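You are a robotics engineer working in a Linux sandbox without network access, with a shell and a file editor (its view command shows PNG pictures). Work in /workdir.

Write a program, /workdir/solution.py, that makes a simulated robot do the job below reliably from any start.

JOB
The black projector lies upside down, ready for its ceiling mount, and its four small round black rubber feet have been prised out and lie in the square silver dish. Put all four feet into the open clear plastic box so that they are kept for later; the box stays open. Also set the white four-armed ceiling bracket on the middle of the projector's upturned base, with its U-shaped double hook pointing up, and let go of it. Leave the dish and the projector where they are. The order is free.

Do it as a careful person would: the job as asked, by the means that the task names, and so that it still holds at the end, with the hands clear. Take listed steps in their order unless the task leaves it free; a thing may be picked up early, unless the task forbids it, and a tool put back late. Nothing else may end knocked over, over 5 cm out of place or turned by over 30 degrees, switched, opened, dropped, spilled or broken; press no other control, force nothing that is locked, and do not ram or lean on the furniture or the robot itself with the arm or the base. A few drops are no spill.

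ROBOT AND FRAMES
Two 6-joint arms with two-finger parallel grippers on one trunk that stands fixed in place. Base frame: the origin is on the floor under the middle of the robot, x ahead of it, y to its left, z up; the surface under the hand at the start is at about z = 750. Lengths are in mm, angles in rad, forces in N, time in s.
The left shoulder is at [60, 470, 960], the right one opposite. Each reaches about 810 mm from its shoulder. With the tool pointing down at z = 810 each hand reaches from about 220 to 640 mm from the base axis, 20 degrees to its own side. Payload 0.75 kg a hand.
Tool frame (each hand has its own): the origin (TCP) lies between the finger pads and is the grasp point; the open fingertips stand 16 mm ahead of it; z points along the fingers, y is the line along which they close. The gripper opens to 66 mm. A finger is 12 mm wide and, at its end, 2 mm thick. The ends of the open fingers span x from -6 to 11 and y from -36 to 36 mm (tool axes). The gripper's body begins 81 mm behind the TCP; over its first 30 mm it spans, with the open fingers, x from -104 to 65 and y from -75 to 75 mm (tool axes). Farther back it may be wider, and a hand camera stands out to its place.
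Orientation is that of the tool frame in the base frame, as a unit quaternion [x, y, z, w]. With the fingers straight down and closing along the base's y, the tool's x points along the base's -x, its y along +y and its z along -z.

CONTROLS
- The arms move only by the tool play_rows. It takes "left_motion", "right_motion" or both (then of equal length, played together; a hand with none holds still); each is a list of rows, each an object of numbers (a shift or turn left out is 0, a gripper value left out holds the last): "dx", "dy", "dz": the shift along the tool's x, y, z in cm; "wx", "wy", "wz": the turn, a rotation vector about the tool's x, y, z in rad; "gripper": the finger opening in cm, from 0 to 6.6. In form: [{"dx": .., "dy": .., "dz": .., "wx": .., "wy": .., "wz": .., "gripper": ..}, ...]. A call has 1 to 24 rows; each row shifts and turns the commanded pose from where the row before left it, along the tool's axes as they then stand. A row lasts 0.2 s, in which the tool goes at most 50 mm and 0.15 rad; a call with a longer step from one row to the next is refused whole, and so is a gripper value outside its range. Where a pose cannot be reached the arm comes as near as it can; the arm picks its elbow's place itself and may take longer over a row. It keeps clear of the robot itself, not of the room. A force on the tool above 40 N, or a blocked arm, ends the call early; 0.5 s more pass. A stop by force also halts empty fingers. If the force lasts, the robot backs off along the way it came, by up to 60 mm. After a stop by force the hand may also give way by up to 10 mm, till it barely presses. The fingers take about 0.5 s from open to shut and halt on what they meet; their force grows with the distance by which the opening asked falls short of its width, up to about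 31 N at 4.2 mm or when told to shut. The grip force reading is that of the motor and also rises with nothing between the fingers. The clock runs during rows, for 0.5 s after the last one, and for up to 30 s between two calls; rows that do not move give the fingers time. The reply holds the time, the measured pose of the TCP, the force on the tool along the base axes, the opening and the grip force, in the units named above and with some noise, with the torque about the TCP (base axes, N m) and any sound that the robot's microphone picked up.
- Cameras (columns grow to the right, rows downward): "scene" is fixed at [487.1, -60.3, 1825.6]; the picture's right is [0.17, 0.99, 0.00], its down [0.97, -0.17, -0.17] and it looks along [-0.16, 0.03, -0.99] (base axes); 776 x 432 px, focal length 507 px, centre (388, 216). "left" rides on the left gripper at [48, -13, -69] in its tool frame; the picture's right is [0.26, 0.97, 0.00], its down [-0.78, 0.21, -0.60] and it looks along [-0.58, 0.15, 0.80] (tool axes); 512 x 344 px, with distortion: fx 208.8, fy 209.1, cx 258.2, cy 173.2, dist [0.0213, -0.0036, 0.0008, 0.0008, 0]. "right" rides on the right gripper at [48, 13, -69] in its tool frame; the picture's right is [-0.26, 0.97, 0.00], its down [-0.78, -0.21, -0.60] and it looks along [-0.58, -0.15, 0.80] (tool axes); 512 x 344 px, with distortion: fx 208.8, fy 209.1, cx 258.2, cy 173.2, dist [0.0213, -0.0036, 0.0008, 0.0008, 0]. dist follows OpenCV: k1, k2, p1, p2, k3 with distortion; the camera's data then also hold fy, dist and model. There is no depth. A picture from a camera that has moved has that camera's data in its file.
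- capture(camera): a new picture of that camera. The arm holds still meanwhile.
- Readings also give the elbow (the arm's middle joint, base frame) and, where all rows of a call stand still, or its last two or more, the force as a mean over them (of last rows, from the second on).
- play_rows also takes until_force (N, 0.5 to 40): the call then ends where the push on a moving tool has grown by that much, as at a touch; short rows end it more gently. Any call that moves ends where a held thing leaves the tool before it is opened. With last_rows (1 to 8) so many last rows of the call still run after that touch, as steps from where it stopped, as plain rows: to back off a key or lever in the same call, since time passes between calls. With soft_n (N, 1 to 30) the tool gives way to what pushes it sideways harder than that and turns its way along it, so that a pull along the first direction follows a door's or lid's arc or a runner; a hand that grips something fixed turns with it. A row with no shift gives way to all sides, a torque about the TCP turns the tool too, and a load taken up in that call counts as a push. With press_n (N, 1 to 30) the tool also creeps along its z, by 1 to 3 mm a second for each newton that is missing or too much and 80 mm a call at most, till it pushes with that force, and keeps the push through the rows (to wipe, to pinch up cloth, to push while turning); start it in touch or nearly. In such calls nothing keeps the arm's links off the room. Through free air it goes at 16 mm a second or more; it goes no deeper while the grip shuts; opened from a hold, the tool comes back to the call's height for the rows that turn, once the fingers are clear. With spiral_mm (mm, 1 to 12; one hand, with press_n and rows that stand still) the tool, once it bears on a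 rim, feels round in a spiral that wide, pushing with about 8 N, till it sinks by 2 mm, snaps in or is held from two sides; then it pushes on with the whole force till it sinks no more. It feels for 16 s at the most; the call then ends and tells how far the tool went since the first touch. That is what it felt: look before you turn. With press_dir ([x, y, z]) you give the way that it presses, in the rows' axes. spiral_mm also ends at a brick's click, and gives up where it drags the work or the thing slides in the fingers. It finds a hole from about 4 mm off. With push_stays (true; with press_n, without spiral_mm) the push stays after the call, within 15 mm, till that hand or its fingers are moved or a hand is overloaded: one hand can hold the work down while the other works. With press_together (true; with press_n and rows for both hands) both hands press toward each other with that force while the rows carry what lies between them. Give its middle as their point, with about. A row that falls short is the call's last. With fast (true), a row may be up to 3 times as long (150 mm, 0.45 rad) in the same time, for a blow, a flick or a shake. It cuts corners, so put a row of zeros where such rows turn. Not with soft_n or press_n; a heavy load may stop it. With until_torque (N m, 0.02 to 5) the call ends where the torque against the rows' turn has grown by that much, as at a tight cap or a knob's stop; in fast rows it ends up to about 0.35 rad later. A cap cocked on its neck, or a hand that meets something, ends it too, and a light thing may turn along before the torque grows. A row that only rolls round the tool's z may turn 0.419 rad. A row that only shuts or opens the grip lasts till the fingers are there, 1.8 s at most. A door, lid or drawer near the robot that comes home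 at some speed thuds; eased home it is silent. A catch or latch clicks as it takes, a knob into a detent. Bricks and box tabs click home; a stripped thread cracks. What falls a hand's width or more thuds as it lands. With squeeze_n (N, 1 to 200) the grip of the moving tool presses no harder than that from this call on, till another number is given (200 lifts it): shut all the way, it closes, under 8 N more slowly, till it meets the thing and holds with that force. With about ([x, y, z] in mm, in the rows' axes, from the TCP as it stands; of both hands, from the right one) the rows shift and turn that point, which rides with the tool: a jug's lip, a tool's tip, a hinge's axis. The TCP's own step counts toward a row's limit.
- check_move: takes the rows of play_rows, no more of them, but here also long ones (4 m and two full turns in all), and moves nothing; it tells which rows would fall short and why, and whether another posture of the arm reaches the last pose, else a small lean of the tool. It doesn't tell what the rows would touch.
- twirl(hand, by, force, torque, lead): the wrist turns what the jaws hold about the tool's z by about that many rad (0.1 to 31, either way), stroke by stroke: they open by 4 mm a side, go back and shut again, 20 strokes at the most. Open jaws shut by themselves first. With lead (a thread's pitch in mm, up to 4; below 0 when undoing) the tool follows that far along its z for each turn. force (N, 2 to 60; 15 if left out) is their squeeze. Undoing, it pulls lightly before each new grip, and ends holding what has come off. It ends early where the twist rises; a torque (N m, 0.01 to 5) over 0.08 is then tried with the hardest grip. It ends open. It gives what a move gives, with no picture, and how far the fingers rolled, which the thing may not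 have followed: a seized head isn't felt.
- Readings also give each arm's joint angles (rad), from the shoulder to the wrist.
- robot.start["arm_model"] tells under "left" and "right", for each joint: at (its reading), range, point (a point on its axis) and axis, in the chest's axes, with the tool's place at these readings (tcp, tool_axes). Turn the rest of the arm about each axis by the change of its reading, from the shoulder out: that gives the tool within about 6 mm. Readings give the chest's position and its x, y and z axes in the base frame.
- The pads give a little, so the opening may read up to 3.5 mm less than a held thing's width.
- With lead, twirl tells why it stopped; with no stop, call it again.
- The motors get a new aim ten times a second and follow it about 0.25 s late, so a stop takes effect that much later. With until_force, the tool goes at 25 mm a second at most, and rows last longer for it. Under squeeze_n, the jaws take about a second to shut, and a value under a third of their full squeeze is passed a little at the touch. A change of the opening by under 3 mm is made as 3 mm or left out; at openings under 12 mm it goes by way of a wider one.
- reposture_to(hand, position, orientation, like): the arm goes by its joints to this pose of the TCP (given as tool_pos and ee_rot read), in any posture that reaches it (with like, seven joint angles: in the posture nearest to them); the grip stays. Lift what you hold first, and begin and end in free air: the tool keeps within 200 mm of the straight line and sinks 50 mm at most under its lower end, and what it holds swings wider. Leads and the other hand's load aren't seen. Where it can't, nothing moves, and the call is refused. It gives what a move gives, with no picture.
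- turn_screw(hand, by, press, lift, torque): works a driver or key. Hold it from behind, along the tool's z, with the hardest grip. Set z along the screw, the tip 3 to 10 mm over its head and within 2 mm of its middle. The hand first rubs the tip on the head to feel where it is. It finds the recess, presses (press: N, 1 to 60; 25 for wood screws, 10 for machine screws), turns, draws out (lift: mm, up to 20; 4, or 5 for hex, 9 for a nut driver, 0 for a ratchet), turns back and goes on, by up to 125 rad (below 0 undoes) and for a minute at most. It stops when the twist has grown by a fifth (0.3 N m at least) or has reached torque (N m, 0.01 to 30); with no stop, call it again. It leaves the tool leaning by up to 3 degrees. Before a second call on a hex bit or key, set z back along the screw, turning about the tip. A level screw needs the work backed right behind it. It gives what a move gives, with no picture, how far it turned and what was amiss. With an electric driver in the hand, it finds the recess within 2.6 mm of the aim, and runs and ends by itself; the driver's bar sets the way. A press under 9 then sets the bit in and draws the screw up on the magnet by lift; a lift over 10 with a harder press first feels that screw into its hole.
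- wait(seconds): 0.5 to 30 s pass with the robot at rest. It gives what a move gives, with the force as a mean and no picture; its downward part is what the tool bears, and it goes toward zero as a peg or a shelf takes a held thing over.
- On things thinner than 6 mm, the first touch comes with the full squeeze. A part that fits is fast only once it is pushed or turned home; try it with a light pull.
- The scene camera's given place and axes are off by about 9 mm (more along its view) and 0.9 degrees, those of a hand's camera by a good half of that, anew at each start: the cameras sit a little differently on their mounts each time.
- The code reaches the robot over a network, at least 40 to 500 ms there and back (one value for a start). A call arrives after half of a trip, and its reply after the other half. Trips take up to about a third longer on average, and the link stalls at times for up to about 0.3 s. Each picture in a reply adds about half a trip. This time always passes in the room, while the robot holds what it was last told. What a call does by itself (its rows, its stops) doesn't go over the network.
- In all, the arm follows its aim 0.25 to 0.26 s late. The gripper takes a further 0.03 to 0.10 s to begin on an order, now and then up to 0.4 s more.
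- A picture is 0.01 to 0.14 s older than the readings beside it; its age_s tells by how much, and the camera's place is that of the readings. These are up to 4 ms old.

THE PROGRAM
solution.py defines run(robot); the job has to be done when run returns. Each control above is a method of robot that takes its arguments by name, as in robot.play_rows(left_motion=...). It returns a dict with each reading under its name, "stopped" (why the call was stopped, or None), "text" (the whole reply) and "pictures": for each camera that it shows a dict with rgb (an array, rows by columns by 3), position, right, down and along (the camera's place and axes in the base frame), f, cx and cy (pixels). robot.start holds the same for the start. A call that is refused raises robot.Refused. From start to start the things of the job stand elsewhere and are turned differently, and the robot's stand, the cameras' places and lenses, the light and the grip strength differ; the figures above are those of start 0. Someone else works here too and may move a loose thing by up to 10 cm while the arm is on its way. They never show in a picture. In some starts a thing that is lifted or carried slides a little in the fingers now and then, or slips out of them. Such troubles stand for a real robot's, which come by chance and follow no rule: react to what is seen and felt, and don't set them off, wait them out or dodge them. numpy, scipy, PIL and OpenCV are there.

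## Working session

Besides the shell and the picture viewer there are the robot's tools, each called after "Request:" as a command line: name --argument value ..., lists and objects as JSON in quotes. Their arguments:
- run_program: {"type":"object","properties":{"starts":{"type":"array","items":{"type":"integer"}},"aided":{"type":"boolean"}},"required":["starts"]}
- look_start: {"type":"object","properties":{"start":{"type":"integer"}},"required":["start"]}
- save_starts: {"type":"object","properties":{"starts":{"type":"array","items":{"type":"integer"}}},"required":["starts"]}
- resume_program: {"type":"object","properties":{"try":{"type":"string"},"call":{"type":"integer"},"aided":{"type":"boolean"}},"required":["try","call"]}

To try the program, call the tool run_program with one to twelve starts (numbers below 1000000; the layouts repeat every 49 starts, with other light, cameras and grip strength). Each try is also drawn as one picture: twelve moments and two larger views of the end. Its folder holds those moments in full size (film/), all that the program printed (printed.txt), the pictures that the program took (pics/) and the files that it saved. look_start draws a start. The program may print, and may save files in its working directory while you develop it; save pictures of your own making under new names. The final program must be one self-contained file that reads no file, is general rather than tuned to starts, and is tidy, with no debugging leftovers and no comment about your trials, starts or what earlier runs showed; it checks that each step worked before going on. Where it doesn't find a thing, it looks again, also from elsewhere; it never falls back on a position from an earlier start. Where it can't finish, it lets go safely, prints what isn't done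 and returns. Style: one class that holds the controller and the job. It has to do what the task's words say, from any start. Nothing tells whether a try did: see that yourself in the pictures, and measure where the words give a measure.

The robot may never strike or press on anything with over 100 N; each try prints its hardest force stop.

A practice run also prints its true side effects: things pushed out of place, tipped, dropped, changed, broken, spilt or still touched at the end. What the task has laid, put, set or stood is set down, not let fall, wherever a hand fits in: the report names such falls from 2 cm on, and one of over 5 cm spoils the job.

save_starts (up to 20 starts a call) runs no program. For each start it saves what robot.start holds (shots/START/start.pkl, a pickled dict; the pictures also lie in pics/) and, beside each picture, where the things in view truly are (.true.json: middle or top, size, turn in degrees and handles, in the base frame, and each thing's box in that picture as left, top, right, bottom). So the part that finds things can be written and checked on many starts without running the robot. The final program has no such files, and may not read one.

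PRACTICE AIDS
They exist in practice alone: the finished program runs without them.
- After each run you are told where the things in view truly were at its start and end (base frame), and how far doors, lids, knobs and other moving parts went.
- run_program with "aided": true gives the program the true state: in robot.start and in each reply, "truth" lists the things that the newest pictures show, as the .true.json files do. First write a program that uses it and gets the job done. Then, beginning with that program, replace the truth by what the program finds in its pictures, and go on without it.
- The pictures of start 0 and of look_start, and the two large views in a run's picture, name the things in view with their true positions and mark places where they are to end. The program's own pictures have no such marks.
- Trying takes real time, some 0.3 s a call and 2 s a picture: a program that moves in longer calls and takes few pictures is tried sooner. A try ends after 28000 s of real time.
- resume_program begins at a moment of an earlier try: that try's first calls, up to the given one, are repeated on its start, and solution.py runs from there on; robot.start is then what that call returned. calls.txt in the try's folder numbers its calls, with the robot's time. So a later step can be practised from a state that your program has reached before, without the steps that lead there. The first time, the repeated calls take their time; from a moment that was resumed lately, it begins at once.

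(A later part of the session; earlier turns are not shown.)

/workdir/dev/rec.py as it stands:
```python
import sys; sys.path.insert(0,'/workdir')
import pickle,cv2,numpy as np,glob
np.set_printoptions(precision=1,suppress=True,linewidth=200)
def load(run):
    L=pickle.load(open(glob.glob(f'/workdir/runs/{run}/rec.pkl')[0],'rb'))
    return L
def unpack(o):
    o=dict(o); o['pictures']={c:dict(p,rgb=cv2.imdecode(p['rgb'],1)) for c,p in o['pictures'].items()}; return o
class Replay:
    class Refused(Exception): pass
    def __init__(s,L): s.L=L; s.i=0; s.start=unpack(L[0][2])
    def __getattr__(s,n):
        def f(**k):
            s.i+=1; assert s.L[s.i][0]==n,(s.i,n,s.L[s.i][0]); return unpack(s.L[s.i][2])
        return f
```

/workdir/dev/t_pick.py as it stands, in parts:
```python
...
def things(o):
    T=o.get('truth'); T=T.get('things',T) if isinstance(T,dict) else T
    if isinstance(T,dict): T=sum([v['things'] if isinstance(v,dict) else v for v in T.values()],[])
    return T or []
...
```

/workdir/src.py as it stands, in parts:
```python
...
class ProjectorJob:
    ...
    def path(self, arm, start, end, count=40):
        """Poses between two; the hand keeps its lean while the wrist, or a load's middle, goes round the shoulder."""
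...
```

```bash
cd /workdir && sed -n 620,900p src.py
```

```text
        flat, seen = self.overhead(view, image, self.ground(centre, size + span, step))
        slope = np.stack(np.gradient(cv2.GaussianBlur(flat, (0, 0), 1.2)), -1)
        slope *= (cv2.erode(np.uint8(seen), np.ones((3, 3))) / np.sqrt((slope ** 2).sum(-1) + 25))[..., None]
        best, turns = (-np.inf, guess), int(min(swing, model.period / 2) / 5)
        for yaw in yaw_of(guess) + 5 * np.arange(-turns, turns + 1):
            pose = level(guess[:3, 3], yaw)
            points, normals = self.silhouette(view, model, pose)
            cells = np.round((self.cast(view, apply(pose, points), centre[2]) - centre)[:, :2] / step).astype(int)
            template = np.zeros((2 * size + 1, 2 * size + 1, 2), np.float32)
            np.add.at(template, tuple(np.clip(cells + size, 0, 2 * size).T), -normals @ pose[:2, :3].T)
            _, score, _, (j, i) = cv2.minMaxLoc(cv2.matchTemplate(slope, template, cv2.TM_CCORR))
            if score > best[0]:
                best = (score, frame((step * (i - span), step * (j - span), 0)) @ pose)
        return best[1]

    def sensitivity(self, view, pose):
        """How each of the filter's errors would seem to move a thing at this pose in this picture."""
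        effect, error = np.zeros((6, len(self.doubt))), self.errors[view.index]
        for k, nudge in enumerate(1e-4 * np.eye(6)):
            seems = view.pose @ np.linalg.inv(self.camera_pose(view, error + nudge)) @ pose
            effect[:, 6 * view.index + k] = change(pose, seems) * 1e4
        return effect

    def match(self, view, name, guess, reach, swing=180):
        """Searches for a thing round a guess and fits its outline."""
        model = self.models[name]
        view.pose = self.camera_pose(view, self.errors[view.index])
        image = model.pale * view.pale - model.grey * view.redness
        pose = self.search(view, image, model, guess, reach, swing)
        effect = self.sensitivity(view, pose)
        spread = effect @ self.doubt @ effect.T + np.diag([10, 10, 1.5, 0.01, 0.01, 0.1]) ** 2
        points, normals = self.silhouette(view, model, pose)
        shown = (self.outside("bracket", apply(pose, points)) > 5) | (name != "projector")
        tangents = np.cross([0, 0, 1], normals[shown])
        return self.fit_edges(view, image, points[shown], tangents, pose, spread, 0.4 if view.arm else 0.2)

    def slot(self, name):
        """Where the filter keeps a thing's x, y and turn."""
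        return self.errors.size + 3 * list(BLOCKS).index(name) + np.arange(3)

    def learn(self, view, name, fit, height):
        """Takes a sighting into the filter. A thing that is not where it was has been moved, and starts afresh."""
        slot = self.slot(name)
        noise = fit.noise + np.diag([0.7, 0.7, 1.0, 0.01, 0.01, 0.005]) ** 2 * (1 if view.arm else 4)
        fresh = level((*fit.pose[:2, 3], height), yaw_of(fit.pose))
        for before, drift in [(self.things.get(name), 1.5), (fresh, 100)][name not in self.things:]:
            self.doubt[slot, slot] += np.square([drift, drift, drift / 100])
            effect = self.sensitivity(view, before)
            effect[np.ix_([0, 1, 5], slot)] = before[:3, :3].T
            surprise, spread = change(before, fit.pose), effect @ self.doubt @ effect.T + noise
            oddness = surprise @ np.linalg.solve(spread, surprise)
            if oddness < 20:
                break
        gain = self.doubt @ effect.T @ np.linalg.inv(spread)
        step = gain @ surprise
        self.doubt -= gain @ spread @ gain.T
        self.errors += step[:self.errors.size].reshape(self.errors.shape)
        self.things[name] = before
        for other, (x, y, turn) in zip(BLOCKS, step[self.errors.size:].reshape(-1, 3)):
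            if other in self.things:
                self.things[other] = frame((x, y, 0)) @ self.things[other] @ frame(turn=(0, 0, turn))
        view.pose = self.camera_pose(view, self.errors[view.index])
        if view.arm:
            joints = 6 * view.index + np.arange(6)
            self.doubt[joints, joints] += np.square([0.001, 0.001, 0.002, 0.003, 0.003, 0.003])

    def observe(self, view, name, around=None):
        """Looks for a thing in a picture, first where it was, and notes where it is; tells whether it was seen."""
        guesses = [(self.things[name], reach) for reach in (20, 140)] if name in self.things else []
        if around is not None:
            guesses.append((frame(around), 250 if view.arm else 560))
            if name == "bracket" and "projector" in self.things:
                guesses.append((self.things["projector"] @ frame(SEAT), 120))
        rivals = {"dish", "box", "projector"} - {name} if name in FLOORS else ()
        best = None
        for guess, reach in guesses:
            near = reach < 50
            fit = self.match(view, name, guess, reach, 10 if near else 180)
            needed = max(0.25 if near else 0.35, 0.6 * fit.seen)
            if fit.matched < needed or any(self.within(rival, fit.pose[:3, 3]) for rival in rivals):
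                continue
            if best is None or fit.matched > best[0].matched + 0.05:
                best = fit, guess[2, 3]
                if fit.matched > max(0.4, 0.8 * fit.seen):
                    break
        if best:
            self.learn(view, name, *best)
        return best is not None

    def survey(self):
        """Clears the view and finds the things with the scene camera; gives the names of those it saw."""
        for arm in self.arms:
            self.park(arm)
        self.scene = self.look()
        return [name for name in ("projector", "box", "dish", "bracket") if self.observe(self.scene, name, MIDDLE)]

    def find(self, *names):
        """Finds the things with the scene camera, or else with the hands' cameras; tells whether all were seen."""
        missing = set(names) - set(self.survey())
        if missing:
            missing -= set(self.survey())
        for place in MIDDLE + np.outer([-100, -300, 100, 300], [0, 1, 0]):
            if missing:
                arm = self.nearest_arm(place)
                view = self.look_at(arm, place, (-120, 0, 230), self.heading(arm, place), WIDE)
                missing = {name for name in missing if not (view and self.observe(view, name, place))}
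        return not missing

    def look_at(self, arm, point, sight, yaw, opening=None):
        """A picture with `point` at the place `sight` of the tool frame and the hand turned near to yaw, or None."""
        for other in self.arms:
            if other is not arm:
                self.park(other)
        turns, leans = combinations(np.arange(-180, 180, 15), np.arange(0, 41, 5))
        poses = self.hand_pose(point, yaw + turns, leans, self.heading(arm, point), sight)
        cost = np.abs(turns) / 60 + leans / 20
        pose = self.best_pose(arm, poses, cost, opening or self.opening(arm), self.things)
        if pose is None:
            return None
        self.travel(arm, pose, opening)
        return self.look(arm)

    def inspect(self, arm, name, sight, yaw, opening=None):
        """Finds a thing with a hand's camera, if need be from other sides; gives the picture that shows it, or None."""
        for turn in (0, 40, -40):
            point = self.things[name][:3, 3] + [0, 0, self.models[name].top]
            view = self.look_at(arm, point, sight, yaw + turn, opening)
            if view and arm.mount_share > 0 and self.observe(view, name):
                return view
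            if turn or not self.observe(self.look(), name):
                self.survey()
        return None

    @staticmethod
    def peaks(spots, score, least):
        while score.max(initial=0) > least:
            spot = spots[score.argmax()]
            score[np.linalg.norm(spots - spot, axis=1) < 7.5] = 0
            yield spot

    def black_spots(self, view, ground, step):
        """The middles of black spots with the sharp outline of a foot; reflections have a blurred one."""
        grey, sharp = (0.2, 0.45) if view.arm else (0.3, 0.55)
        light, seen = self.overhead(view, view.light, ground)
        disc = cv2.getStructuringElement(cv2.MORPH_ELLIPSE, (int(20 / step) + 1,) * 2)
        dark = light < 0.75 * cv2.morphologyEx(light, cv2.MORPH_CLOSE, disc)
        spots = ground[seen & dark & (self.overhead(view, view.redness, ground)[0] < grey)]
        facing = np.sign((view.pose[:3, 3] - spots) @ SPOKES.T)
        rims = spots[:, None] + 5 * SPOKES - np.multiply.outer(facing, [0, 0, 1.7])
        pixels, shade = self.project(view, rims), np.log(view.light + 5)
        across = 1.5 * unit(self.project(view, rims + SPOKES) - pixels)
        core, inner, outer = (self.sample(shade, at)
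                              for at in (self.project(view, spots[:, None]), pixels - across, pixels + across))
        contrast = (outer - inner - np.abs(inner - core)) * (self.sample(view.clear, pixels, "constant") > 0.99)
        return self.peaks(spots, np.sqrt(np.maximum(contrast, 0)).mean(1), sharp)

    def pale_spots(self, view, ground, step):
        """The middles of small pale discs in a dark ring: the glued faces of feet that lie upside down."""
        shade, seen = self.overhead(view, np.log(view.light + 5), ground)
        face = cv2.erode(shade, cv2.getStructuringElement(cv2.MORPH_ELLIPSE, (int(5 / step) + 1,) * 2))
        score, border = np.zeros_like(shade), int(9 / step)
        for spoke in SPOKES[:, :2] / step:
            line = [np.roll(shade, np.int32((radius * spoke).round()), (0, 1)) for radius in (4, 4.5, 5, 5.5, 7, 9)]
            ring, outside = np.min(line[:4], 0), np.max(line[4:], 0)
            score += (np.maximum(face - ring, 0) * np.maximum(outside - ring, 0)) ** 0.25 / len(SPOKES)
        pale = (face > np.log(110)) & (self.overhead(view, view.redness, ground)[0] < 0.2)
        pale &= np.pad(seen[border:-border, border:-border], border)
        return self.peaks(ground[pale], score[pale], 0.43)

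    def feet_in(self, view, centre, reach):
        """The places of the feet that a picture shows round a point: in the dish, in the box or on bare wood."""
        step = 0.5 if view.arm else 1.0
        ground = self.ground((*centre[:2], TABLE + 5), int(reach / step), step)
        feet = []
        for spots, height in ((self.pale_spots, 5.0), (self.black_spots, 2.5)):
            for spot in spots(view, ground, step):
                floor = max([0] + [FLOORS[name] for name in FLOORS if self.within(name, spot)])
                around = self.project(view, spot + 11 * SPOKES)
                place = self.cast(view, spot, TABLE + floor + height) - [0, 0, height]
                if (floor or np.percentile(self.sample(view.redness, around), 30) > 0.15) and not (
                        -7 < self.outside("dish", place) < 0 or self.gap(place, ("projector", "bracket")) < 0
                        or any(np.linalg.norm(place - foot) < 7 for foot in feet)):
                    feet.append(place)
        return feet

    # ------------------------------------------------------------------ the feet

    def nearest_arm(self, *points):
        return min(self.arms, key=lambda arm: max(np.linalg.norm(point - arm.shoulder) for point in points))

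    def in_box(self, foot):
        return self.outside("box", foot) < -10

    def foot_grasp(self, arm, foot):
        """A pose with the fingertips on both sides of a foot, off centre where a wall or another foot is near."""
        heading = self.heading(arm, foot)
        turns, leans, x, y = combinations(np.arange(-120, 121, 10), np.arange(0, 36, 2.5), (0, -2, 2), (0, -4, 4))
        poses = self.hand_pose(foot, heading + turns, leans, heading, TIP + np.c_[x, y, 0 * x])
        tips = apply(poses, TIP + np.transpose(combinations((-5, 0, 5), (-NARROW / 2 - 2, NARROW / 2 + 2), 0)))
        room = (self.outside("dish", tips) + 4) * (-1 if self.within("dish", foot) else 1) - 6
        for other in self.feet_seen:
            if other is not foot:
                room = np.minimum(room, np.linalg.norm(tips - other, axis=-1) - 5)
        cost = (np.interp(room.min(1), (-20, 0, 3), (21, 1, 0)) + np.abs(x) / 3 + np.abs(y) / 4
                + np.ptp(tips[..., 2], axis=1) / 4 + np.abs(turns) / 200)
        return self.best_pose(arm, poses, cost, NARROW, TALL)

    def pick_foot(self, arm, foot):
        """Comes down over a foot till a close look finds it under the fingers; tells whether it was then lifted."""
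        for _ in range(3):
            grasp = self.foot_grasp(arm, foot)
            if grasp is None:
                return False
            above = frame(foot - apply(grasp, TIP) + [0, 0, 22]) @ grasp
            self.travel(arm, above, NARROW)
            self.settle(arm, above, 4.0)
            aimed, foot = foot, self.look_closely(arm, foot)
            if foot is None:
                return False
            if np.linalg.norm(foot - aimed) < 8:
                if self.cornered(foot):
                    self.draw_out(arm, foot)
                else:
                    self.pinch(arm, frame(foot - aimed) @ grasp)
                break
        return self.lift_foot(arm)

    def look_closely(self, arm, foot):
        """The foot nearest to where one was seen, or None. The earlier sighting stands where the foot can be hidden
        from so near: by the hand's reflection in the dish's wall, or by a tall thing beside it."""
        view = self.look(arm)
        on_dish = apply(np.linalg.inv(self.things["dish"]), foot)
        in_dish = self.within("dish", foot) and self.observe(view, "dish")
        if in_dish:
            foot = apply(self.things["dish"], on_dish)
        feet = self.loose_feet(view, foot, 110)
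        by_wall = in_dish and self.outside("dish", foot) > -16
        screened = self.gap(np.linspace(foot, view.pose[:3, 3], 20), TALL).min() < 5
        if (by_wall or screened) and all(np.linalg.norm(foot - other) > 8 for other in feet):
            return foot
        return feet[0] if feet else None

    def cornered(self, foot):
        return self.within("dish", foot) and np.abs(apply(np.linalg.inv(self.things["dish"]), foot)[:2]).min() > 29.5

    def draw_out(self, arm, foot):
        """Slides the fingertips into a corner of the dish, nips the foot that lies there and draws it inward."""
        dish = self.things["dish"]
        out = unit(dish[:3, :2] @ np.sign(apply(np.linalg.inv(dish), foot)[:2]))
        turns, leans = combinations((0, 180), np.arange(0, 21, 2.5))
        poses = self.hand_pose(foot, np.degrees(np.arctan2(out[1], out[0])) + turns, leans, self.heading(arm, foot))
        grasp = self.best_pose(arm, poses, leans / 5, NARROW, TALL)
        if grasp is not None:
            inside = frame(-14 * out) @ grasp
            self.move(arm, raised(inside, 22), opening=12.5)
            self.settle(arm, raised(inside, 10), 1.6)
            inside = raised(self.touch_down(arm, inside, 0.5, 0.006), 0.8)
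            self.move(arm, inside, speed=10.0, free=False)
            self.move(arm, frame(12 * out) @ inside, speed=3.0, free=False)
            self.grip(arm, 0)
            self.move(arm, inside, speed=3.0, free=False)
            self.let_go(arm)

    def pinch(self, arm, grasp):
        """Feels for the floor, eases the fingertips off it and shuts them."""
        self.settle(arm, raised(grasp, 10), 1.6)
        floor = self.touch_down(arm, grasp, 0.5, 0.0055)
        for above in (1.0, 0.2, -0.5, -1.2):
            self.move(arm, raised(floor, above), speed=10.0, free=False)
            if self.height_over(arm, floor) < 1.5:
                break
        if self.miss(arm, grasp) < 4.5:
            arm.taken_at = self.tool(arm)
            self.grip(arm, 0)

    def turned(self, arm, height, turn):
        """The pose of the grip, raised and turned about the fingertips to the side with more room."""
        poses = raised(arm.taken_at, height) @ frame(TIP, np.outer([1, -1], turn)) @ frame(-TIP)
        return poses[(self.strain(arm, poses) + 2 * self.crowding(poses, NARROW, TALL)).argmin()]

    def lift_foot(self, arm):
```

```bash
cd /workdir && sed -n '900,$p' src.py
```

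```text
    def lift_foot(self, arm):
        """Tells whether the foot came away at once. One that has borne the dish's weight needs a new grip."""
        for clung, push in enumerate((2, 4, 6)):
            if self.holds_foot(arm) and self.peel(arm, push):
                return not clung
        return False

    def peel(self, arm, push):
        """Tips the held foot against the dish, to which rubber can cling, and lifts it; tells whether it came alone."""
        self.move(arm, self.turned(arm, -push, (0.16, 0, 0)), speed=15.0, free=False)
        self.move(arm, raised(self.tool(arm), 12), self.turned(arm, 35, (0, 0, 0.35)), speed=20.0)
        view = self.look(arm)
        lying = self.match(view, "dish", self.things["dish"], 9, 5)
        hanging = self.match(view, "dish", self.tool(arm) @ self.carried(arm, "dish"), 9, 5)
        share = min(0.9, max(0.5, lying.matched / (lying.seen + 0.01)))
        return self.holds_foot(arm) and hanging.matched < max(0.2, share * hanging.seen)

    def box_yaw(self, arm):
        """The hand's yaw at which its fingers open along the box."""
        heading = self.heading(arm, self.things["box"][:3, 3])
        return heading + wrap(yaw_of(self.things["box"]) + 90 - heading, 180)

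    def put_foot(self, arm):
        """Brings the held foot down to the floor of the box and lets go; tells whether it was held till then."""
        for _ in range(4):
            view = self.inspect(arm, "box", (-10, 0, 50), self.box_yaw(arm))
            if not view or not self.holds_foot(arm):
                return False
            spot = apply(self.things["box"], (*BOX_SPOTS[self.feet_in_box % FEET], FLOORS["box"] + 56))
            leans, inward = combinations(np.arange(0, 13.0), (0, 0.3, 1))
            spots = spot + np.outer(inward, (self.things["box"][:3, 3] - spot) * [1, 1, 0])
            poses = self.hand_pose(spots, self.box_yaw(arm), leans, self.heading(arm, spot), (0, 0, TIP[2] - 50))
            goal = self.best_pose(arm, poses, leans / 4 + 3 * inward, NARROW, ("bracket", "projector"))
            if goal is None:
                return False
            if np.linalg.norm((goal - self.tool(arm))[:2, 3]) < 50:
                self.settle(arm, raised(goal, 70), 3.0)
                self.lower(arm, goal)
                held = self.holds_foot(arm)
                self.let_go(arm)
                return held
        return False

    def count_feet(self, arm):
        """Counts the feet in the box, from more sides if some seem to be missing."""
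        counts = []
        for turn in (0, 50, -50):
            view = self.inspect(arm, "box", (0, 0, 70), self.box_yaw(arm) + turn, WIDE)
            if view:
                counts.append(sum(self.in_box(foot) for foot in self.feet_in(view, self.things["box"][:3, 3], 90)))
                self.feet_in_box = max(counts)
                if self.feet_in_box >= FEET:
                    break

    def loose_feet(self, view, centre, reach):
        """The feet outside the box that a picture shows, nearest first."""
        feet = [foot for foot in (self.feet_in(view, centre, reach) if view else []) if not self.in_box(foot)]
        self.feet_seen = sorted(feet, key=lambda foot: np.linalg.norm(foot - centre))
        return self.feet_seen

    def feet_to_fetch(self):
        """Yields feet that are not yet in the box: those in the dish, then those on the table round about."""
        arm = self.nearest_arm(self.things["dish"][:3, 3], self.things["box"][:3, 3])
        for turn in (0, -80) if self.feet_in_box < FEET else ():
            view = self.inspect(arm, "dish", (-10, 0, 100), self.heading(arm, self.things["dish"][:3, 3]) + turn, WIDE)
            yield from self.loose_feet(view, self.things["dish"][:3, 3], 60)
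        self.count_feet(arm)
        if self.feet_in_box < FEET:
            self.survey()
            dish, box = (self.things[name][:3, 3] for name in ("dish", "box"))
            middle = (dish + box) / 2
            round_about = apply(level(middle, np.arange(0, 360, 60)), [(170, 0, 0)])[:, 0]
            specks = [foot for foot in self.loose_feet(self.scene, middle, 350) if not self.within("dish", foot)]
            for place in [middle, *specks[:5], dish, box, *round_about]:
                view = self.look_at(arm, place, (-20, 0, 130), self.heading(arm, place) - 30, WIDE)
                yield from self.loose_feet(view, place, 130)

    def stow_foot(self):
        """Moves one foot into the box; tells whether there is none left to move."""
        for foot in self.feet_to_fetch():
            arm = self.nearest_arm(foot, self.things["box"][:3, 3])
            tries = sum(np.linalg.norm(foot - spot) < 6 for spot in self.tried_spots)
            if tries >= 3 or self.foot_grasp(arm, foot) is None:
                continue
            self.tried_spots.append(foot)
            if self.pick_foot(arm, foot) and self.put_foot(arm):
                self.feet_in_box += 1
            if arm.taken_at is not None:
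                self.free_hand(arm)
            return False
        return True

    # ------------------------------------------------------------------ the bracket

    def bare_wood(self, ground):
        """Where the scene picture shows the table with nothing on it but the things of the job, and its near edge."""
        redness, seen = self.overhead(self.scene, self.scene.redness, ground)
        grey = np.median(redness[self.within("projector", ground)])
        wood = np.median(redness[seen & (redness > grey + 0.15)])
        share = cv2.medianBlur((redness - grey) / (wood - grey), 3)
        bare = np.uint8(seen & (share > 0.35) & (share < 1.6))
        edge = (bare.mean(1) > 0.3).argmax()
        bare[:edge + 2] = 1
        covered = apply(self.things["bracket"], self.models["bracket"].edges[:, :3])
        bare[cKDTree(self.cast(self.scene, covered, TABLE)).query(ground)[0] < 18] = 1
        for name, k, top in self.blocks(BLOCKS):
            for height in (TABLE, top):
                bare[self.outside(name, self.cast(self.scene, ground, height), k) < 14] = 1
        return bare, ground[edge, 0, 0]

    def standing_risk(self, places):
        """How risky it is to stand the bracket on the table at each of these poses; it may straddle the dish."""
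        step, half, rim = 4.0, 125, 10.5
        bare, table_edge = self.bare_wood(self.ground(MIDDLE, half, step))
        room = step * cv2.distanceTransform(bare, cv2.DIST_L2, 5)
        arms = np.vstack([ARM_HOLES + along * unit(ARM_HOLES - ARM_ROOTS) for along in (1, -12, -24, -42)])
        disc = self.outline(121, 121, 60.5, frame(), spacing=30)[:, :2]
        risk = np.zeros(len(places))
        for part, over_dish in ((arms[:-4], 8.0), (np.vstack([arms[-4:], disc]), 0.7)):
            open_ = np.isfinite(risk)
            points = apply(places[open_], np.pad(part, ((0, 0), (0, 1))))
            clearance = np.minimum(self.gap(points, ("box", "projector")) - rim - 5,
                                   points[..., 0] - max(table_edge, TRUNK_FRONT + 30)).min(1)
            unknown = self.sample(room, (points - MIDDLE)[..., 1::-1] / step + half).min(1) - rim
            beside_dish = 2 * self.shortfall((self.outside("dish", points).min(1) - rim - 1) / 20)
            risk[open_] += (3 * self.shortfall(clearance / 25) + 4 * self.shortfall(np.maximum(unknown, 0) / 26)
                            + np.minimum(beside_dish, over_dish))
        return risk

    def holding_cost(self, arm, poses):
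        cost = self.strain(arm, poses)
        able = np.isfinite(cost)
        cost[able] += 3 * self.crowding(poses[able], WIDE, ("box", "projector"))
        return cost

    def plan_carry(self, under_way=None):
        """The first leg of the cheapest way to the projector, which may pass the bracket on by way of the table.

        A leg has an arm, a hold (the hand's pose in the bracket's frame), the place to which the bracket is slid before
        it is lifted, and its goal. A leg under way keeps its arm and hold. Gives None where there is no way.
        """
        x, y, yaw = combinations(np.arange(240, 640, 9), np.arange(-200, 201, 9), np.arange(0, 360, 6))
        rests = level(np.stack([x, y, 0 * x + TABLE], 1), yaw)
        reaches = np.array([self.reach(arm, rests) for arm in self.arms])
        rests = rests[(reaches.min(0) < 670) & (reaches.max(0) < 730)]
        risk = self.standing_risk(rests)
        askew, flip = combinations([0, -4, 4, -8, 8], [0, 180])
        ends = np.vstack([self.things["projector"] @ level(SEAT, askew + flip), rests[np.isfinite(risk)]])
        turning = 1 - ends[:, :3, 0] @ self.things["bracket"][:3, 0]
        risk = np.r_[np.abs(askew) / 4, risk[np.isfinite(risk)]] + turning / 20

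        lengths = np.arange(0, 161, 10)
        shifts = apply(level((0, 0, 0), np.arange(0, 360, 20)), np.outer(lengths, [1, 0, 0]))
        slid = frame(shifts.reshape(-1, 3)) @ self.things["bracket"]
        sliding = self.standing_risk(slid).reshape(shifts.shape[:2]) + 1 + lengths / 80
        sliding = np.maximum.accumulate(np.where(lengths > 0, sliding, 0), axis=1).ravel()

        legs = []
        for arm in self.arms:
            for yaw, lean in zip(*combinations([HOOK_YAW, HOOK_YAW + 180], np.arange(0, 56, 5))):
                hold = self.hand_pose(HOOK_GRIP, yaw, lean, grip=TIP - [0, 0, 10])
                holding, lifting = self.holding_cost(arm, ends @ hold), self.lifting_strain(arm, ends @ hold)
                here = self.holding_cost(arm, slid @ hold)
                starting = sliding + np.maximum(here[0], here) + self.lifting_strain(arm, slid @ hold)
                legs.append(SimpleNamespace(
                    number=len(legs), arm=arm, hold=hold, slid=slid[starting.argmin()], starting=starting.min(),
                    taking=1.3 * (holding + lifting), ending=holding + lifting / 3 + risk + 2 + (lean / 46) ** 8))
        remaining = np.where(np.arange(len(ends)) < len(askew), 0, np.inf)
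        for _ in range(2):
            remaining = np.min([remaining] + [leg.taking + (leg.ending + remaining).min() for leg in legs], 0)
        for leg in legs:
            leg.goal = ends[(leg.ending + remaining).argmin()]
            leg.cost = (leg.ending + remaining).min() + (0 if under_way else leg.starting)
        best = legs[under_way.number] if under_way else min(legs, key=lambda leg: leg.cost)
        return best if np.isfinite(best.cost) else None

    def take_bracket(self, leg):
        """Grips the bracket across both plates of its hook, if it is still where the plan had it, and slides it."""
        arm, planned = leg.arm, self.things["bracket"]
        if not self.inspect(arm, "bracket", (-60, 0, 150), yaw_of(planned @ leg.hold @ DOWN), WIDE):
            return False
        grasp = self.things["bracket"] @ leg.hold
        if (np.linalg.norm(change(planned, self.things["bracket"]) * [1, 1, 1, 0, 0, 200]) > 40
                or self.best_pose(arm, grasp[None], 0, WIDE, ("box", "projector")) is None):
            return False
        self.travel(arm, raised(grasp, 50))
        self.settle(arm, raised(grasp, 50), 3.0)
        fit = self.match(self.look(), "bracket", self.things["bracket"], 120, 45)
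        if fit.matched > 0.3 and np.linalg.norm(change(self.things["bracket"], fit.pose)[:2]) > 12:
            return False
        self.lower(arm, grasp)
        self.settle(arm, grasp, 2.0)
        slide = frame((leg.slid - planned)[:3, 3])
        if abs(self.grip(arm, 0) - HOOK_WIDTH) > 4:
            self.let_go(arm)
            return False
        if slide[:3, 3].any():
            self.move(arm, slide @ grasp, speed=4.0, free=False)
            self.things["bracket"] = frame((self.tool(arm) - grasp)[:3, 3] * [1, 1, 0]) @ self.things["bracket"]
        arm.taken_at = self.tool(arm)
        return self.holds_bracket(arm)

    def carry_over(self, arm, goal):
        """Lifts the held bracket and carries it over what stands between, till it hangs a little above its goal."""
        points = [*self.hand_points(WIDE), *apply(self.carried(arm), self.models["bracket"].edges[::3, :3])]
        for pose in self.overpass(arm, goal, points, ("box", "projector")):
            self.move(arm, pose, speed=16.0)
            self.settle(arm, pose, 4.0)

    def carry_bracket(self, leg):
        """Carries the held bracket along a leg, lines it up under the scene camera and sets it down."""
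        arm, carried = leg.arm, self.carried(leg.arm)
        for _ in range(3):
            self.carry_over(arm, leg.goal @ leg.hold)
            view, before = self.look(), dict(self.things)
            if not any([self.observe(view, name) and np.linalg.norm(change(before[name], self.things[name])[:2]) > 15
                        for name in ("projector", "box", "dish")]):
                break
            leg = self.plan_carry(leg)
            if leg is None:
                raise InterruptedError("there is no place left for the bracket")
        self.lower(arm, raised(leg.goal @ leg.hold, 25))
        hanging = self.tool(arm) @ carried
        fit = self.match(self.look(), "bracket", hanging, 30, 15)
        if fit.matched > 0.25:
            carried = np.linalg.inv(self.tool(arm)) @ level((*fit.pose[:2, 3], hanging[2, 3]), yaw_of(fit.pose))
        goal = leg.goal @ np.linalg.inv(carried)
        self.settle(arm, raised(goal, 18), 2.5)
        self.touch_down(arm, goal, 2, 0.016)
        self.things["bracket"] = leg.goal
        self.doubt[self.slot("bracket"), self.slot("bracket")] += [1e4, 1e4, 1]
        self.let_go(arm)

    def bracket_seated(self):
        off = change(self.things["projector"] @ frame(SEAT), self.things["bracket"])
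        return np.linalg.norm(off[:3]) < 9 and abs(wrap(np.degrees(off[5]), 180)) < 11

    def move_bracket(self):
        """Moves the bracket one leg nearer to its seat; tells whether there is no leg left to do."""
        if not self.find("bracket", "projector"):
            return True
        self.seated = self.bracket_seated()
        leg = None if self.seated else self.plan_carry()
        if leg and self.take_bracket(leg):
            try:
                self.carry_bracket(leg)
            except InterruptedError:
                leg.arm.caution *= 3
                raise
        return leg is None

    # ------------------------------------------------------------------ the job

    def repeat(self, step, times, *args):
        for _ in range(times):
            if self.attempt(step, *args):
                break

    def run(self):
        for arm in self.arms:
            self.sync(arm, self.inverse(arm, self.tool(arm), bent=True))
        self.repeat(self.find, 3, *BLOCKS)
        can_stow = "dish" in self.things and "box" in self.things
        if can_stow:
            self.repeat(self.stow_foot, 4 * FEET)
        self.repeat(self.move_bracket, 12)
        if can_stow and self.feet_in_box < FEET:
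            self.tried_spots.clear()
            self.repeat(self.stow_foot, 2 * FEET)
        for arm in self.arms:
            self.attempt(self.park, arm)
        if self.feet_in_box < FEET:
            print(f"Not done: only {self.feet_in_box} of {FEET} rubber feet were seen in the box.")
        if not self.seated:
            print("Not done: the bracket was not seen on the middle of the projector.")


def run(robot):
    ProjectorJob(robot).run()
```

```bash
cd /workdir && cat > /tmp/a.py <<'E'
import sys; sys.path.insert(0,'/workdir/dev')
from t_pick import *
L=load('038_start53')
for i,(f,k,o) in enumerate(L):
    if 105<i<175:
        T=things(o)
        if T: print(i,f,k.get('camera'),[(t['name'][-6:],np.round(t['centre']).tolist()) for t in T if 'box' in t['name'] or 'foot' in t['name']])
        if 129<=i<=136: print(i,f,o.get('right_tool_pos'),o.get('right_ft_force'),o.get('right_grip_width'),o.get('stopped'),[l for l in o['text'].split('\n') if 'sound' in l or 'heard' in l])
E
python /tmp/a.py | cut -c1-260
```

```text
106 play_rows None [('r foot', [312.0, 27.0, 756.0]), ('od box', [307.0, -223.0, 780.0]), ('r foot', [308.0, -2.0, 756.0]), ('r foot', [330.0, -240.0, 757.0]), ('r foot', [284.0, -220.0, 757.0]), ('t foot', [244.0, 220.0, 857.0])]
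107 play_rows None [('r foot', [314.0, 32.0, 756.0]), ('od box', [307.0, -223.0, 780.0]), ('r foot', [308.0, -4.0, 757.0]), ('r foot', [330.0, -240.0, 757.0]), ('r foot', [284.0, -220.0, 757.0]), ('t foot', [244.0, 220.0, 857.0])]
108 play_rows None [('r foot', [314.0, 32.0, 756.0]), ('od box', [307.0, -223.0, 780.0]), ('r foot', [309.0, -3.0, 792.0]), ('r foot', [330.0, -240.0, 757.0]), ('r foot', [284.0, -220.0, 757.0]), ('t foot', [244.0, 220.0, 857.0])]
109 capture right [('r foot', [314.0, 32.0, 756.0]), ('od box', [307.0, -223.0, 780.0]), ('r foot', [309.0, -3.0, 792.0]), ('r foot', [330.0, -240.0, 757.0]), ('r foot', [284.0, -220.0, 757.0]), ('t foot', [244.0, 220.0, 857.0])]
110 play_rows None [('r foot', [313.0, 33.0, 756.0]), ('od box', [307.0, -223.0, 780.0]), ('r foot', [339.0, 5.0, 757.0]), ('r foot', [330.0, -240.0, 757.0]), ('r foot', [284.0, -220.0, 757.0]), ('t foot', [244.0, 220.0, 857.0])]
111 play_rows None [('r foot', [313.0, 33.0, 756.0]), ('od box', [307.0, -223.0, 780.0]), ('r foot', [339.0, 5.0, 757.0]), ('r foot', [330.0, -240.0, 757.0]), ('r foot', [284.0, -220.0, 757.0]), ('t foot', [244.0, 220.0, 857.0])]
112 reposture_to None [('r foot', [313.0, 33.0, 756.0]), ('od box', [307.0, -223.0, 780.0]), ('r foot', [339.0, 5.0, 757.0]), ('r foot', [330.0, -240.0, 757.0]), ('r foot', [284.0, -220.0, 757.0]), ('t foot', [244.0, 220.0, 857.0])]
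113 play_rows None [('r foot', [313.0, 33.0, 756.0]), ('od box', [307.0, -223.0, 780.0]), ('r foot', [339.0, 5.0, 757.0]), ('r foot', [330.0, -240.0, 757.0]), ('r foot', [284.0, -220.0, 757.0]), ('t foot', [244.0, 220.0, 857.0])]
114 play_rows None [('r foot', [313.0, 33.0, 756.0]), ('od box', [307.0, -223.0, 780.0]), ('r foot', [339.0, 5.0, 757.0]), ('r foot', [330.0, -240.0, 757.0]), ('r foot', [284.0, -220.0, 757.0]), ('t foot', [244.0, 220.0, 857.0])]
115 capture right [('r foot', [313.0, 33.0, 756.0]), ('od box', [307.0, -223.0, 780.0]), ('r foot', [339.0, 5.0, 757.0]), ('r foot', [330.0, -240.0, 757.0]), ('r foot', [284.0, -220.0, 757.0]), ('t foot', [244.0, 220.0, 857.0])]
116 play_rows None [('r foot', [313.0, 33.0, 756.0]), ('od box', [307.0, -223.0, 780.0]), ('r foot', [339.0, 5.0, 757.0]), ('r foot', [330.0, -240.0, 757.0]), ('r foot', [284.0, -220.0, 757.0]), ('t foot', [244.0, 220.0, 857.0])]
117 capture right [('r foot', [313.0, 33.0, 756.0]), ('od box', [307.0, -223.0, 780.0]), ('r foot', [339.0, 5.0, 757.0]), ('r foot', [330.0, -240.0, 757.0]), ('r foot', [284.0, -220.0, 757.0]), ('t foot', [244.0, 220.0, 857.0])]
118 play_rows None [('r foot', [313.0, 33.0, 756.0]), ('od box', [307.0, -223.0, 780.0]), ('r foot', [339.0, 5.0, 757.0]), ('r foot', [330.0, -240.0, 757.0]), ('r foot', [284.0, -220.0, 757.0]), ('t foot', [244.0, 220.0, 857.0])]
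119 play_rows None [('r foot', [313.0, 33.0, 756.0]), ('od box', [307.0, -223.0, 780.0]), ('r foot', [339.0, 5.0, 757.0]), ('r foot', [330.0, -240.0, 757.0]), ('r foot', [284.0, -220.0, 757.0]), ('t foot', [244.0, 220.0, 857.0])]
120 play_rows None [('r foot', [313.0, 33.0, 756.0]), ('od box', [307.0, -223.0, 780.0]), ('r foot', [339.0, 6.0, 756.0]), ('r foot', [330.0, -240.0, 757.0]), ('r foot', [284.0, -220.0, 757.0]), ('t foot', [244.0, 220.0, 857.0])]
121 play_rows None [('r foot', [314.0, 33.0, 756.0]), ('od box', [307.0, -223.0, 780.0]), ('r foot', [340.0, 5.0, 756.0]), ('r foot', [330.0, -240.0, 757.0]), ('r foot', [284.0, -220.0, 757.0]), ('t foot', [244.0, 220.0, 857.0])]
122 play_rows None [('r foot', [314.0, 33.0, 756.0]), ('od box', [307.0, -223.0, 780.0]), ('r foot', [340.0, 5.0, 757.0]), ('r foot', [330.0, -240.0, 757.0]), ('r foot', [284.0, -220.0, 757.0]), ('t foot', [244.0, 220.0, 857.0])]
123 play_rows None [('r foot', [314.0, 33.0, 756.0]), ('od box', [307.0, -223.0, 780.0]), ('r foot', [340.0, 5.0, 756.0]), ('r foot', [330.0, -240.0, 757.0]), ('r foot', [284.0, -220.0, 757.0]), ('t foot', [244.0, 220.0, 857.0])]
124 play_rows None [('r foot', [314.0, 33.0, 756.0]), ('od box', [307.0, -223.0, 780.0]), ('r foot', [340.0, 6.0, 757.0]), ('r foot', [330.0, -240.0, 757.0]), ('r foot', [284.0, -220.0, 757.0]), ('t foot', [244.0, 220.0, 857.0])]
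125 play_rows None [('r foot', [314.0, 33.0, 756.0]), ('od box', [307.0, -223.0, 780.0]), ('r foot', [341.0, 3.0, 790.0]), ('r foot', [330.0, -240.0, 757.0]), ('r foot', [284.0, -220.0, 757.0]), ('t foot', [244.0, 220.0, 857.0])]
126 capture right [('r foot', [314.0, 33.0, 756.0]), ('od box', [307.0, -223.0, 780.0]), ('r foot', [341.0, 3.0, 790.0]), ('r foot', [330.0, -240.0, 757.0]), ('r foot', [284.0, -220.0, 757.0]), ('t foot', [244.0, 220.0, 857.0])]
127 play_rows None [('r foot', [314.0, 33.0, 756.0]), ('od box', [307.0, -223.0, 780.0]), ('r foot', [306.0, -235.0, 842.0]), ('r foot', [330.0, -240.0, 757.0]), ('r foot', [284.0, -220.0, 757.0])]
128 capture right [('r foot', [314.0, 33.0, 756.0]), ('od box', [307.0, -223.0, 780.0]), ('r foot', [306.0, -236.0, 841.0]), ('r foot', [330.0, -240.0, 757.0]), ('r foot', [284.0, -220.0, 757.0])]
129 play_rows None [('r foot', [314.0, 33.0, 756.0]), ('od box', [307.0, -223.0, 780.0]), ('r foot', [315.0, -228.0, 827.0]), ('r foot', [330.0, -240.0, 757.0]), ('r foot', [284.0, -220.0, 757.0])]
129 play_rows [315.4, -226.1, 842.7] [-1.6, 0.9, -2.9] 9.0 None []
130 play_rows None [('r foot', [314.0, 33.0, 756.0]), ('od box', [307.0, -223.0, 780.0]), ('r foot', [316.0, -226.0, 804.0]), ('r foot', [330.0, -240.0, 757.0]), ('r foot', [284.0, -220.0, 757.0])]
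130 play_rows [317.0, -224.4, 820.5] [4.2, 3.3, -0.2] 9.0 None []
131 play_rows None [('r foot', [314.0, 33.0, 756.0]), ('od box', [307.0, -223.0, 780.0]), ('r foot', [317.0, -225.0, 781.0]), ('r foot', [330.0, -240.0, 757.0]), ('r foot', [284.0, -220.0, 757.0])]
131 play_rows [318.2, -223.4, 796.9] [4.8, 5.6, -0.2] 9.0 None []
132 play_rows None [('r foot', [314.0, 33.0, 756.0]), ('od box', [317.0, -203.0, 780.0]), ('r foot', [328.0, -199.0, 757.0]), ('r foot', [338.0, -223.0, 757.0]), ('r foot', [291.0, -206.0, 757.0])]
132 play_rows [317.1, -222.8, 773.5] [-4.8, -3.7, -1.5] 0.0 stopped in row 7 (right hand): the held thing left the tool; the commanded pose is now the measured one []
133 play_rows None [('r foot', [314.0, 33.0, 756.0]), ('od box', [317.0, -203.0, 780.0]), ('r foot', [328.0, -199.0, 757.0]), ('r foot', [338.0, -223.0, 757.0]), ('r foot', [291.0, -206.0, 757.0])]
133 play_rows [318.0, -222.1, 773.6] [3.9, 3.7, 0.8] 18.0 None []
134 reposture_to None [('r foot', [314.0, 33.0, 756.0]), ('od box', [317.0, -203.0, 780.0]), ('r foot', [328.0, -199.0, 757.0]), ('r foot', [338.0, -223.0, 757.0]), ('r foot', [291.0, -206.0, 757.0])]
134 reposture_to [317.7, -222.5, 773.1] [0.3, 0.6, 5.3] 18.0 None []
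135 play_rows None [('r foot', [314.0, 33.0, 756.0]), ('od box', [317.0, -204.0, 780.0]), ('r foot', [328.0, -200.0, 757.0]), ('r foot', [338.0, -223.0, 757.0]), ('r foot', [291.0, -206.0, 757.0])]
135 play_rows [317.4, -222.7, 847.5] [-3.0, -2.5, -4.2] 18.0 None []
136 play_rows None [('r foot', [314.0, 33.0, 756.0]), ('od box', [317.0, -204.0, 780.0]), ('r foot', [328.0, -200.0, 757.0]), ('r foot', [338.0, -223.0, 757.0]), ('r foot', [291.0, -206.0, 757.0]), ('t foot', [244.0, 220.0, 857.0])]
136 play_rows [327.1, 1.2, 858.3] [-7.5, -11.8, -3.9] 65.7 None []
137 capture right [('r foot', [314.0, 33.0, 756.0]), ('od box', [317.0, -204.0, 780.0]), ('r foot', [328.0, -200.0, 757.0]), ('r foot', [338.0, -223.0, 757.0]), ('r foot', [291.0, -206.0, 757.0]), ('t foot', [244.0, 220.0, 857.0])]
138 play_rows None [('r foot', [314.0, 33.0, 756.0]), ('od box', [317.0, -204.0, 780.0]), ('r foot', [328.0, -200.0, 757.0]), ('r foot', [338.0, -223.0, 757.0]), ('r foot', [291.0, -206.0, 757.0]), ('t foot', [244.0, 220.0, 857.0])]
139 capture right [('r foot', [314.0, 33.0, 756.0]), ('od box', [317.0, -204.0, 780.0]), ('r foot', [328.0, -200.0, 757.0]), ('r foot', [338.0, -223.0, 757.0]), ('r foot', [291.0, -206.0, 757.0]), ('t foot', [244.0, 220.0, 857.0])]
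140 play_rows None [('r foot', [314.0, 33.0, 756.0]), ('od box', [317.0, -204.0, 780.0]), ('r foot', [328.0, -200.0, 757.0]), ('r foot', [338.0, -223.0, 757.0]), ('r foot', [291.0, -206.0, 757.0]), ('t foot', [244.0, 220.0, 857.0])]
141 play_rows None [('r foot', [314.0, 33.0, 756.0]), ('od box', [317.0, -204.0, 780.0]), ('r foot', [328.0, -200.0, 757.0]), ('r foot', [338.0, -223.0, 757.0]), ('r foot', [291.0, -206.0, 757.0]), ('t foot', [244.0, 220.0, 857.0])]
142 play_rows None [('r foot', [314.0, 33.0, 756.0]), ('od box', [317.0, -204.0, 780.0]), ('r foot', [328.0, -200.0, 757.0]), ('r foot', [338.0, -223.0, 757.0]), ('r foot', [291.0, -206.0, 757.0]), ('t foot', [244.0, 220.0, 857.0])]
143 play_rows None [('r foot', [314.0, 33.0, 757.0]), ('od box', [317.0, -204.0, 780.0]), ('r foot', [328.0, -200.0, 757.0]), ('r foot', [338.0, -223.0, 757.0]), ('r foot', [291.0, -206.0, 757.0]), ('t foot', [244.0, 220.0, 857.0])]
144 play_rows None [('r foot', [314.0, 34.0, 757.0]), ('od box', [317.0, -204.0, 780.0]), ('r foot', [328.0, -200.0, 757.0]), ('r foot', [338.0, -223.0, 757.0]), ('r foot', [291.0, -206.0, 757.0]), ('t foot', [244.0, 220.0, 857.0])]
145 play_rows None [('r foot', [314.0, 34.0, 757.0]), ('od box', [317.0, -204.0, 780.0]), ('r foot', [328.0, -200.0, 757.0]), ('r foot', [338.0, -223.0, 757.0]), ('r foot', [291.0, -206.0, 757.0]), ('t foot', [244.0, 220.0, 857.0])]
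146 play_rows None [('r foot', [314.0, 34.0, 757.0]), ('od box', [317.0, -204.0, 780.0]), ('r foot', [328.0, -200.0, 757.0]), ('r foot', [338.0, -223.0, 757.0]), ('r foot', [291.0, -206.0, 757.0]), ('t foot', [244.0, 220.0, 857.0])]
147 capture right [('r foot', [314.0, 34.0, 757.0]), ('od box', [317.0, -204.0, 780.0]), ('r foot', [328.0, -200.0, 757.0]), ('r foot', [338.0, -223.0, 757.0]), ('r foot', [291.0, -206.0, 757.0]), ('t foot', [244.0, 220.0, 857.0])]
148 play_rows None [('r foot', [314.0, 34.0, 757.0]), ('od box', [317.0, -204.0, 780.0]), ('r foot', [328.0, -200.0, 757.0]), ('r foot', [338.0, -223.0, 757.0]), ('r foot', [291.0, -206.0, 757.0]), ('t foot', [244.0, 220.0, 857.0])]
149 capture right [('r foot', [314.0, 34.0, 757.0]), ('od box', [317.0, -204.0, 780.0]), ('r foot', [328.0, -200.0, 757.0]), ('r foot', [338.0, -223.0, 757.0]), ('r foot', [291.0, -206.0, 757.0]), ('t foot', [244.0, 220.0, 857.0])]
150 play_rows None [('r foot', [314.0, 34.0, 757.0]), ('od box', [317.0, -204.0, 780.0]), ('r foot', [328.0, -200.0, 757.0]), ('r foot', [338.0, -223.0, 757.0]), ('r foot', [291.0, -206.0, 757.0]), ('t foot', [244.0, 220.0, 857.0])]
151 play_rows None [('r foot', [314.0, 35.0, 756.0]), ('od box', [317.0, -204.0, 780.0]), ('r foot', [328.0, -200.0, 757.0]), ('r foot', [338.0, -223.0, 757.0]), ('r foot', [291.0, -206.0, 757.0]), ('t foot', [244.0, 220.0, 857.0])]
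152 play_rows None [('r foot', [314.0, 35.0, 756.0]), ('od box', [317.0, -204.0, 780.0]), ('r foot', [328.0, -200.0, 757.0]), ('r foot', [338.0, -223.0, 757.0]), ('r foot', [291.0, -206.0, 757.0]), ('t foot', [244.0, 220.0, 857.0])]
153 play_rows None [('r foot', [315.0, 35.0, 756.0]), ('od box', [317.0, -204.0, 780.0]), ('r foot', [328.0, -200.0, 757.0]), ('r foot', [338.0, -223.0, 757.0]), ('r foot', [291.0, -206.0, 757.0]), ('t foot', [244.0, 220.0, 857.0])]
154 play_rows None [('r foot', [314.0, 35.0, 756.0]), ('od box', [317.0, -204.0, 780.0]), ('r foot', [328.0, -200.0, 757.0]), ('r foot', [338.0, -223.0, 757.0]), ('r foot', [291.0, -206.0, 757.0]), ('t foot', [244.0, 220.0, 857.0])]
155 play_rows None [('r foot', [316.0, 35.0, 757.0]), ('od box', [317.0, -204.0, 780.0]), ('r foot', [328.0, -200.0, 757.0]), ('r foot', [338.0, -223.0, 757.0]), ('r foot', [291.0, -206.0, 757.0]), ('t foot', [244.0, 220.0, 857.0])]
156 play_rows None [('r foot', [316.0, 34.0, 792.0]), ('od box', [317.0, -204.0, 780.0]), ('r foot', [328.0, -200.0, 757.0]), ('r foot', [338.0, -223.0, 757.0]), ('r foot', [291.0, -206.0, 757.0]), ('t foot', [244.0, 220.0, 857.0])]
157 capture right [('r foot', [316.0, 34.0, 792.0]), ('od box', [317.0, -204.0, 780.0]), ('r foot', [328.0, -200.0, 757.0]), ('r foot', [338.0, -223.0, 757.0]), ('r foot', [291.0, -206.0, 757.0]), ('t foot', [244.0, 220.0, 857.0])]
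158 play_rows None [('r foot', [305.0, -237.0, 839.0]), ('od box', [317.0, -204.0, 780.0]), ('r foot', [328.0, -200.0, 757.0]), ('r foot', [338.0, -223.0, 757.0]), ('r foot', [291.0, -206.0, 757.0])]
159 capture right [('r foot', [305.0, -237.0, 839.0]), ('od box', [317.0, -204.0, 780.0]), ('r foot', [328.0, -200.0, 757.0]), ('r foot', [338.0, -223.0, 757.0]), ('r foot', [291.0, -206.0, 757.0])]
160 play_rows None [('r foot', [328.0, -208.0, 827.0]), ('od box', [317.0, -204.0, 780.0]), ('r foot', [328.0, -200.0, 757.0]), ('r foot', [338.0, -223.0, 757.0]), ('r foot', [291.0, -206.0, 757.0])]
161 play_rows None [('r foot', [327.0, -207.0, 804.0]), ('od box', [317.0, -204.0, 780.0]), ('r foot', [328.0, -200.0, 757.0]), ('r foot', [338.0, -223.0, 757.0]), ('r foot', [291.0, -206.0, 757.0])]
162 play_rows None [('r foot', [328.0, -206.0, 781.0]), ('od box', [317.0, -204.0, 780.0]), ('r foot', [328.0, -200.0, 757.0]), ('r foot', [338.0, -223.0, 757.0]), ('r foot', [291.0, -206.0, 757.0])]
163 play_rows None [('r foot', [328.0, -206.0, 762.0]), ('od box', [317.0, -203.0, 780.0]), ('r foot', [329.0, -199.0, 756.0]), ('r foot', [338.0, -223.0, 756.0]), ('r foot', [292.0, -205.0, 756.0])]
164 play_rows None [('r foot', [328.0, -209.0, 758.0]), ('od box', [317.0, -203.0, 780.0]), ('r foot', [329.0, -199.0, 756.0]), ('r foot', [338.0, -222.0, 757.0]), ('r foot', [292.0, -205.0, 757.0])]
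165 play_rows None [('r foot', [328.0, -209.0, 758.0]), ('od box', [317.0, -203.0, 780.0]), ('r foot', [329.0, -199.0, 756.0]), ('r foot', [338.0, -222.0, 757.0]), ('r foot', [292.0, -205.0, 757.0])]
166 play_rows None [('r foot', [328.0, -209.0, 758.0]), ('od box', [317.0, -203.0, 780.0]), ('r foot', [329.0, -199.0, 756.0]), ('r foot', [338.0, -222.0, 757.0]), ('r foot', [292.0, -205.0, 757.0]), ('t foot', [244.0, 220.0, 857.0])]
167 capture right [('r foot', [328.0, -209.0, 758.0]), ('od box', [317.0, -203.0, 780.0]), ('r foot', [329.0, -199.0, 756.0]), ('r foot', [338.0, -222.0, 757.0]), ('r foot', [292.0, -205.0, 757.0]), ('t foot', [244.0, 220.0, 857.0])]
168 play_rows None [('r foot', [328.0, -209.0, 758.0]), ('od box', [317.0, -203.0, 780.0]), ('r foot', [329.0, -199.0, 756.0]), ('r foot', [338.0, -222.0, 757.0]), ('r foot', [292.0, -205.0, 757.0]), ('t foot', [244.0, 220.0, 857.0])]
169 capture right [('r foot', [328.0, -209.0, 758.0]), ('od box', [317.0, -203.0, 780.0]), ('r foot', [329.0, -199.0, 756.0]), ('r foot', [338.0, -222.0, 757.0]), ('r foot', [292.0, -205.0, 757.0]), ('t foot', [244.0, 220.0, 857.0])]
170 play_rows None [('r foot', [328.0, -209.0, 758.0]), ('od box', [317.0, -203.0, 780.0]), ('r foot', [329.0, -199.0, 756.0]), ('r foot', [338.0, -222.0, 757.0]), ('r foot', [292.0, -205.0, 757.0])]
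171 capture right [('r foot', [328.0, -209.0, 758.0]), ('od box', [317.0, -203.0, 780.0]), ('r foot', [329.0, -199.0, 756.0]), ('r foot', [338.0, -222.0, 757.0]), ('r foot', [292.0, -205.0, 757.0])]
172 play_rows None [('r foot', [328.0, -209.0, 758.0]), ('od box', [317.0, -203.0, 780.0]), ('r foot', [329.0, -199.0, 756.0]), ('r foot', [338.0, -222.0, 757.0]), ('r foot', [292.0, -205.0, 757.0]), ('t foot', [244.0, 220.0, 857.0])]
```

```bash
cd /workdir && grep -l "held thing left" runs/0[2-3]*/trace.txt | tr '\n' ' '; echo; ls -d runs/*start53; cat dev/t_pick.py | head -20; cat > dev/t_rel.py <<'E'
import sys; sys.path.insert(0,'/workdir/dev')
from t_pick import *
allz=[]
for run in sys.argv[1:]:
    L=load(run); zs=[]
    for i,(f,k,o) in enumerate(L):
        if f!='play_rows' or i==0: continue
        for side in ('left','right'):
            rows=k.get(side+'_motion')
            if rows and len(rows)==2 and abs(rows[0].get('gripper',0)-1.8)<.01:
                p=L[i-1][2]; w=p.get(side+'_grip_width',0)
                if not 3<w<13: continue
                pos=np.array(p[side+'_tool_pos']); F=[np.array(t['centre']) for t in things(p) if 'rubber' in t['name']]
                if F:
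                    f0=max(F,key=lambda c:c[2]); zs.append(int(f0[2]))
    print(run,zs); allz+=zs
print(np.unique(allz,return_counts=True))
E
python dev/t_rel.py $(ls runs | grep -E '^03[4-8]') | tail -1
```

```text
runs/023_start20/trace.txt runs/024_start74/trace.txt runs/037_start53/trace.txt runs/037_start82/trace.txt runs/038_start53/trace.txt 
runs/023_start53
runs/037_start53
runs/038_start53
import sys,re; sys.path.insert(0,'/workdir/dev')
from rec import *
def things(o):
    T=o.get('truth'); T=T.get('things',T) if isinstance(T,dict) else T
    if isinstance(T,dict): T=sum([v['things'] if isinstance(v,dict) else v for v in T.values()],[])
    return T or []
if __name__=='__main__':
  for run in sys.argv[1:]:
    L=load(run); D={}
    for i,(f,k,o) in enumerate(L):
        d=[t['centre'] for t in things(o) if 'dish' in t['name']]
        D[i]=np.array(d[0]) if d else D.get(i-1,np.zeros(3))
    inside=False; out=''
    for l in open(f'/workdir/runs/{run}/trace.txt'):
        m=re.match(r'\s*(\d+) ( *)(\w+)',l)
        if not m: continue
        c,dep,n=int(m[1]),len(m[2]),m[3]
        if n=='pick_foot': inside=dep; out+='\n%d %s:'%(c,l.split('->')[-1].strip()); continue
        if inside is False: continue
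        if dep<=inside: inside=False; continue
(array([757, 758, 759, 760, 761, 762, 763, 764]), array([ 1,  6, 16, 20, 26, 30, 12,  1]))
```

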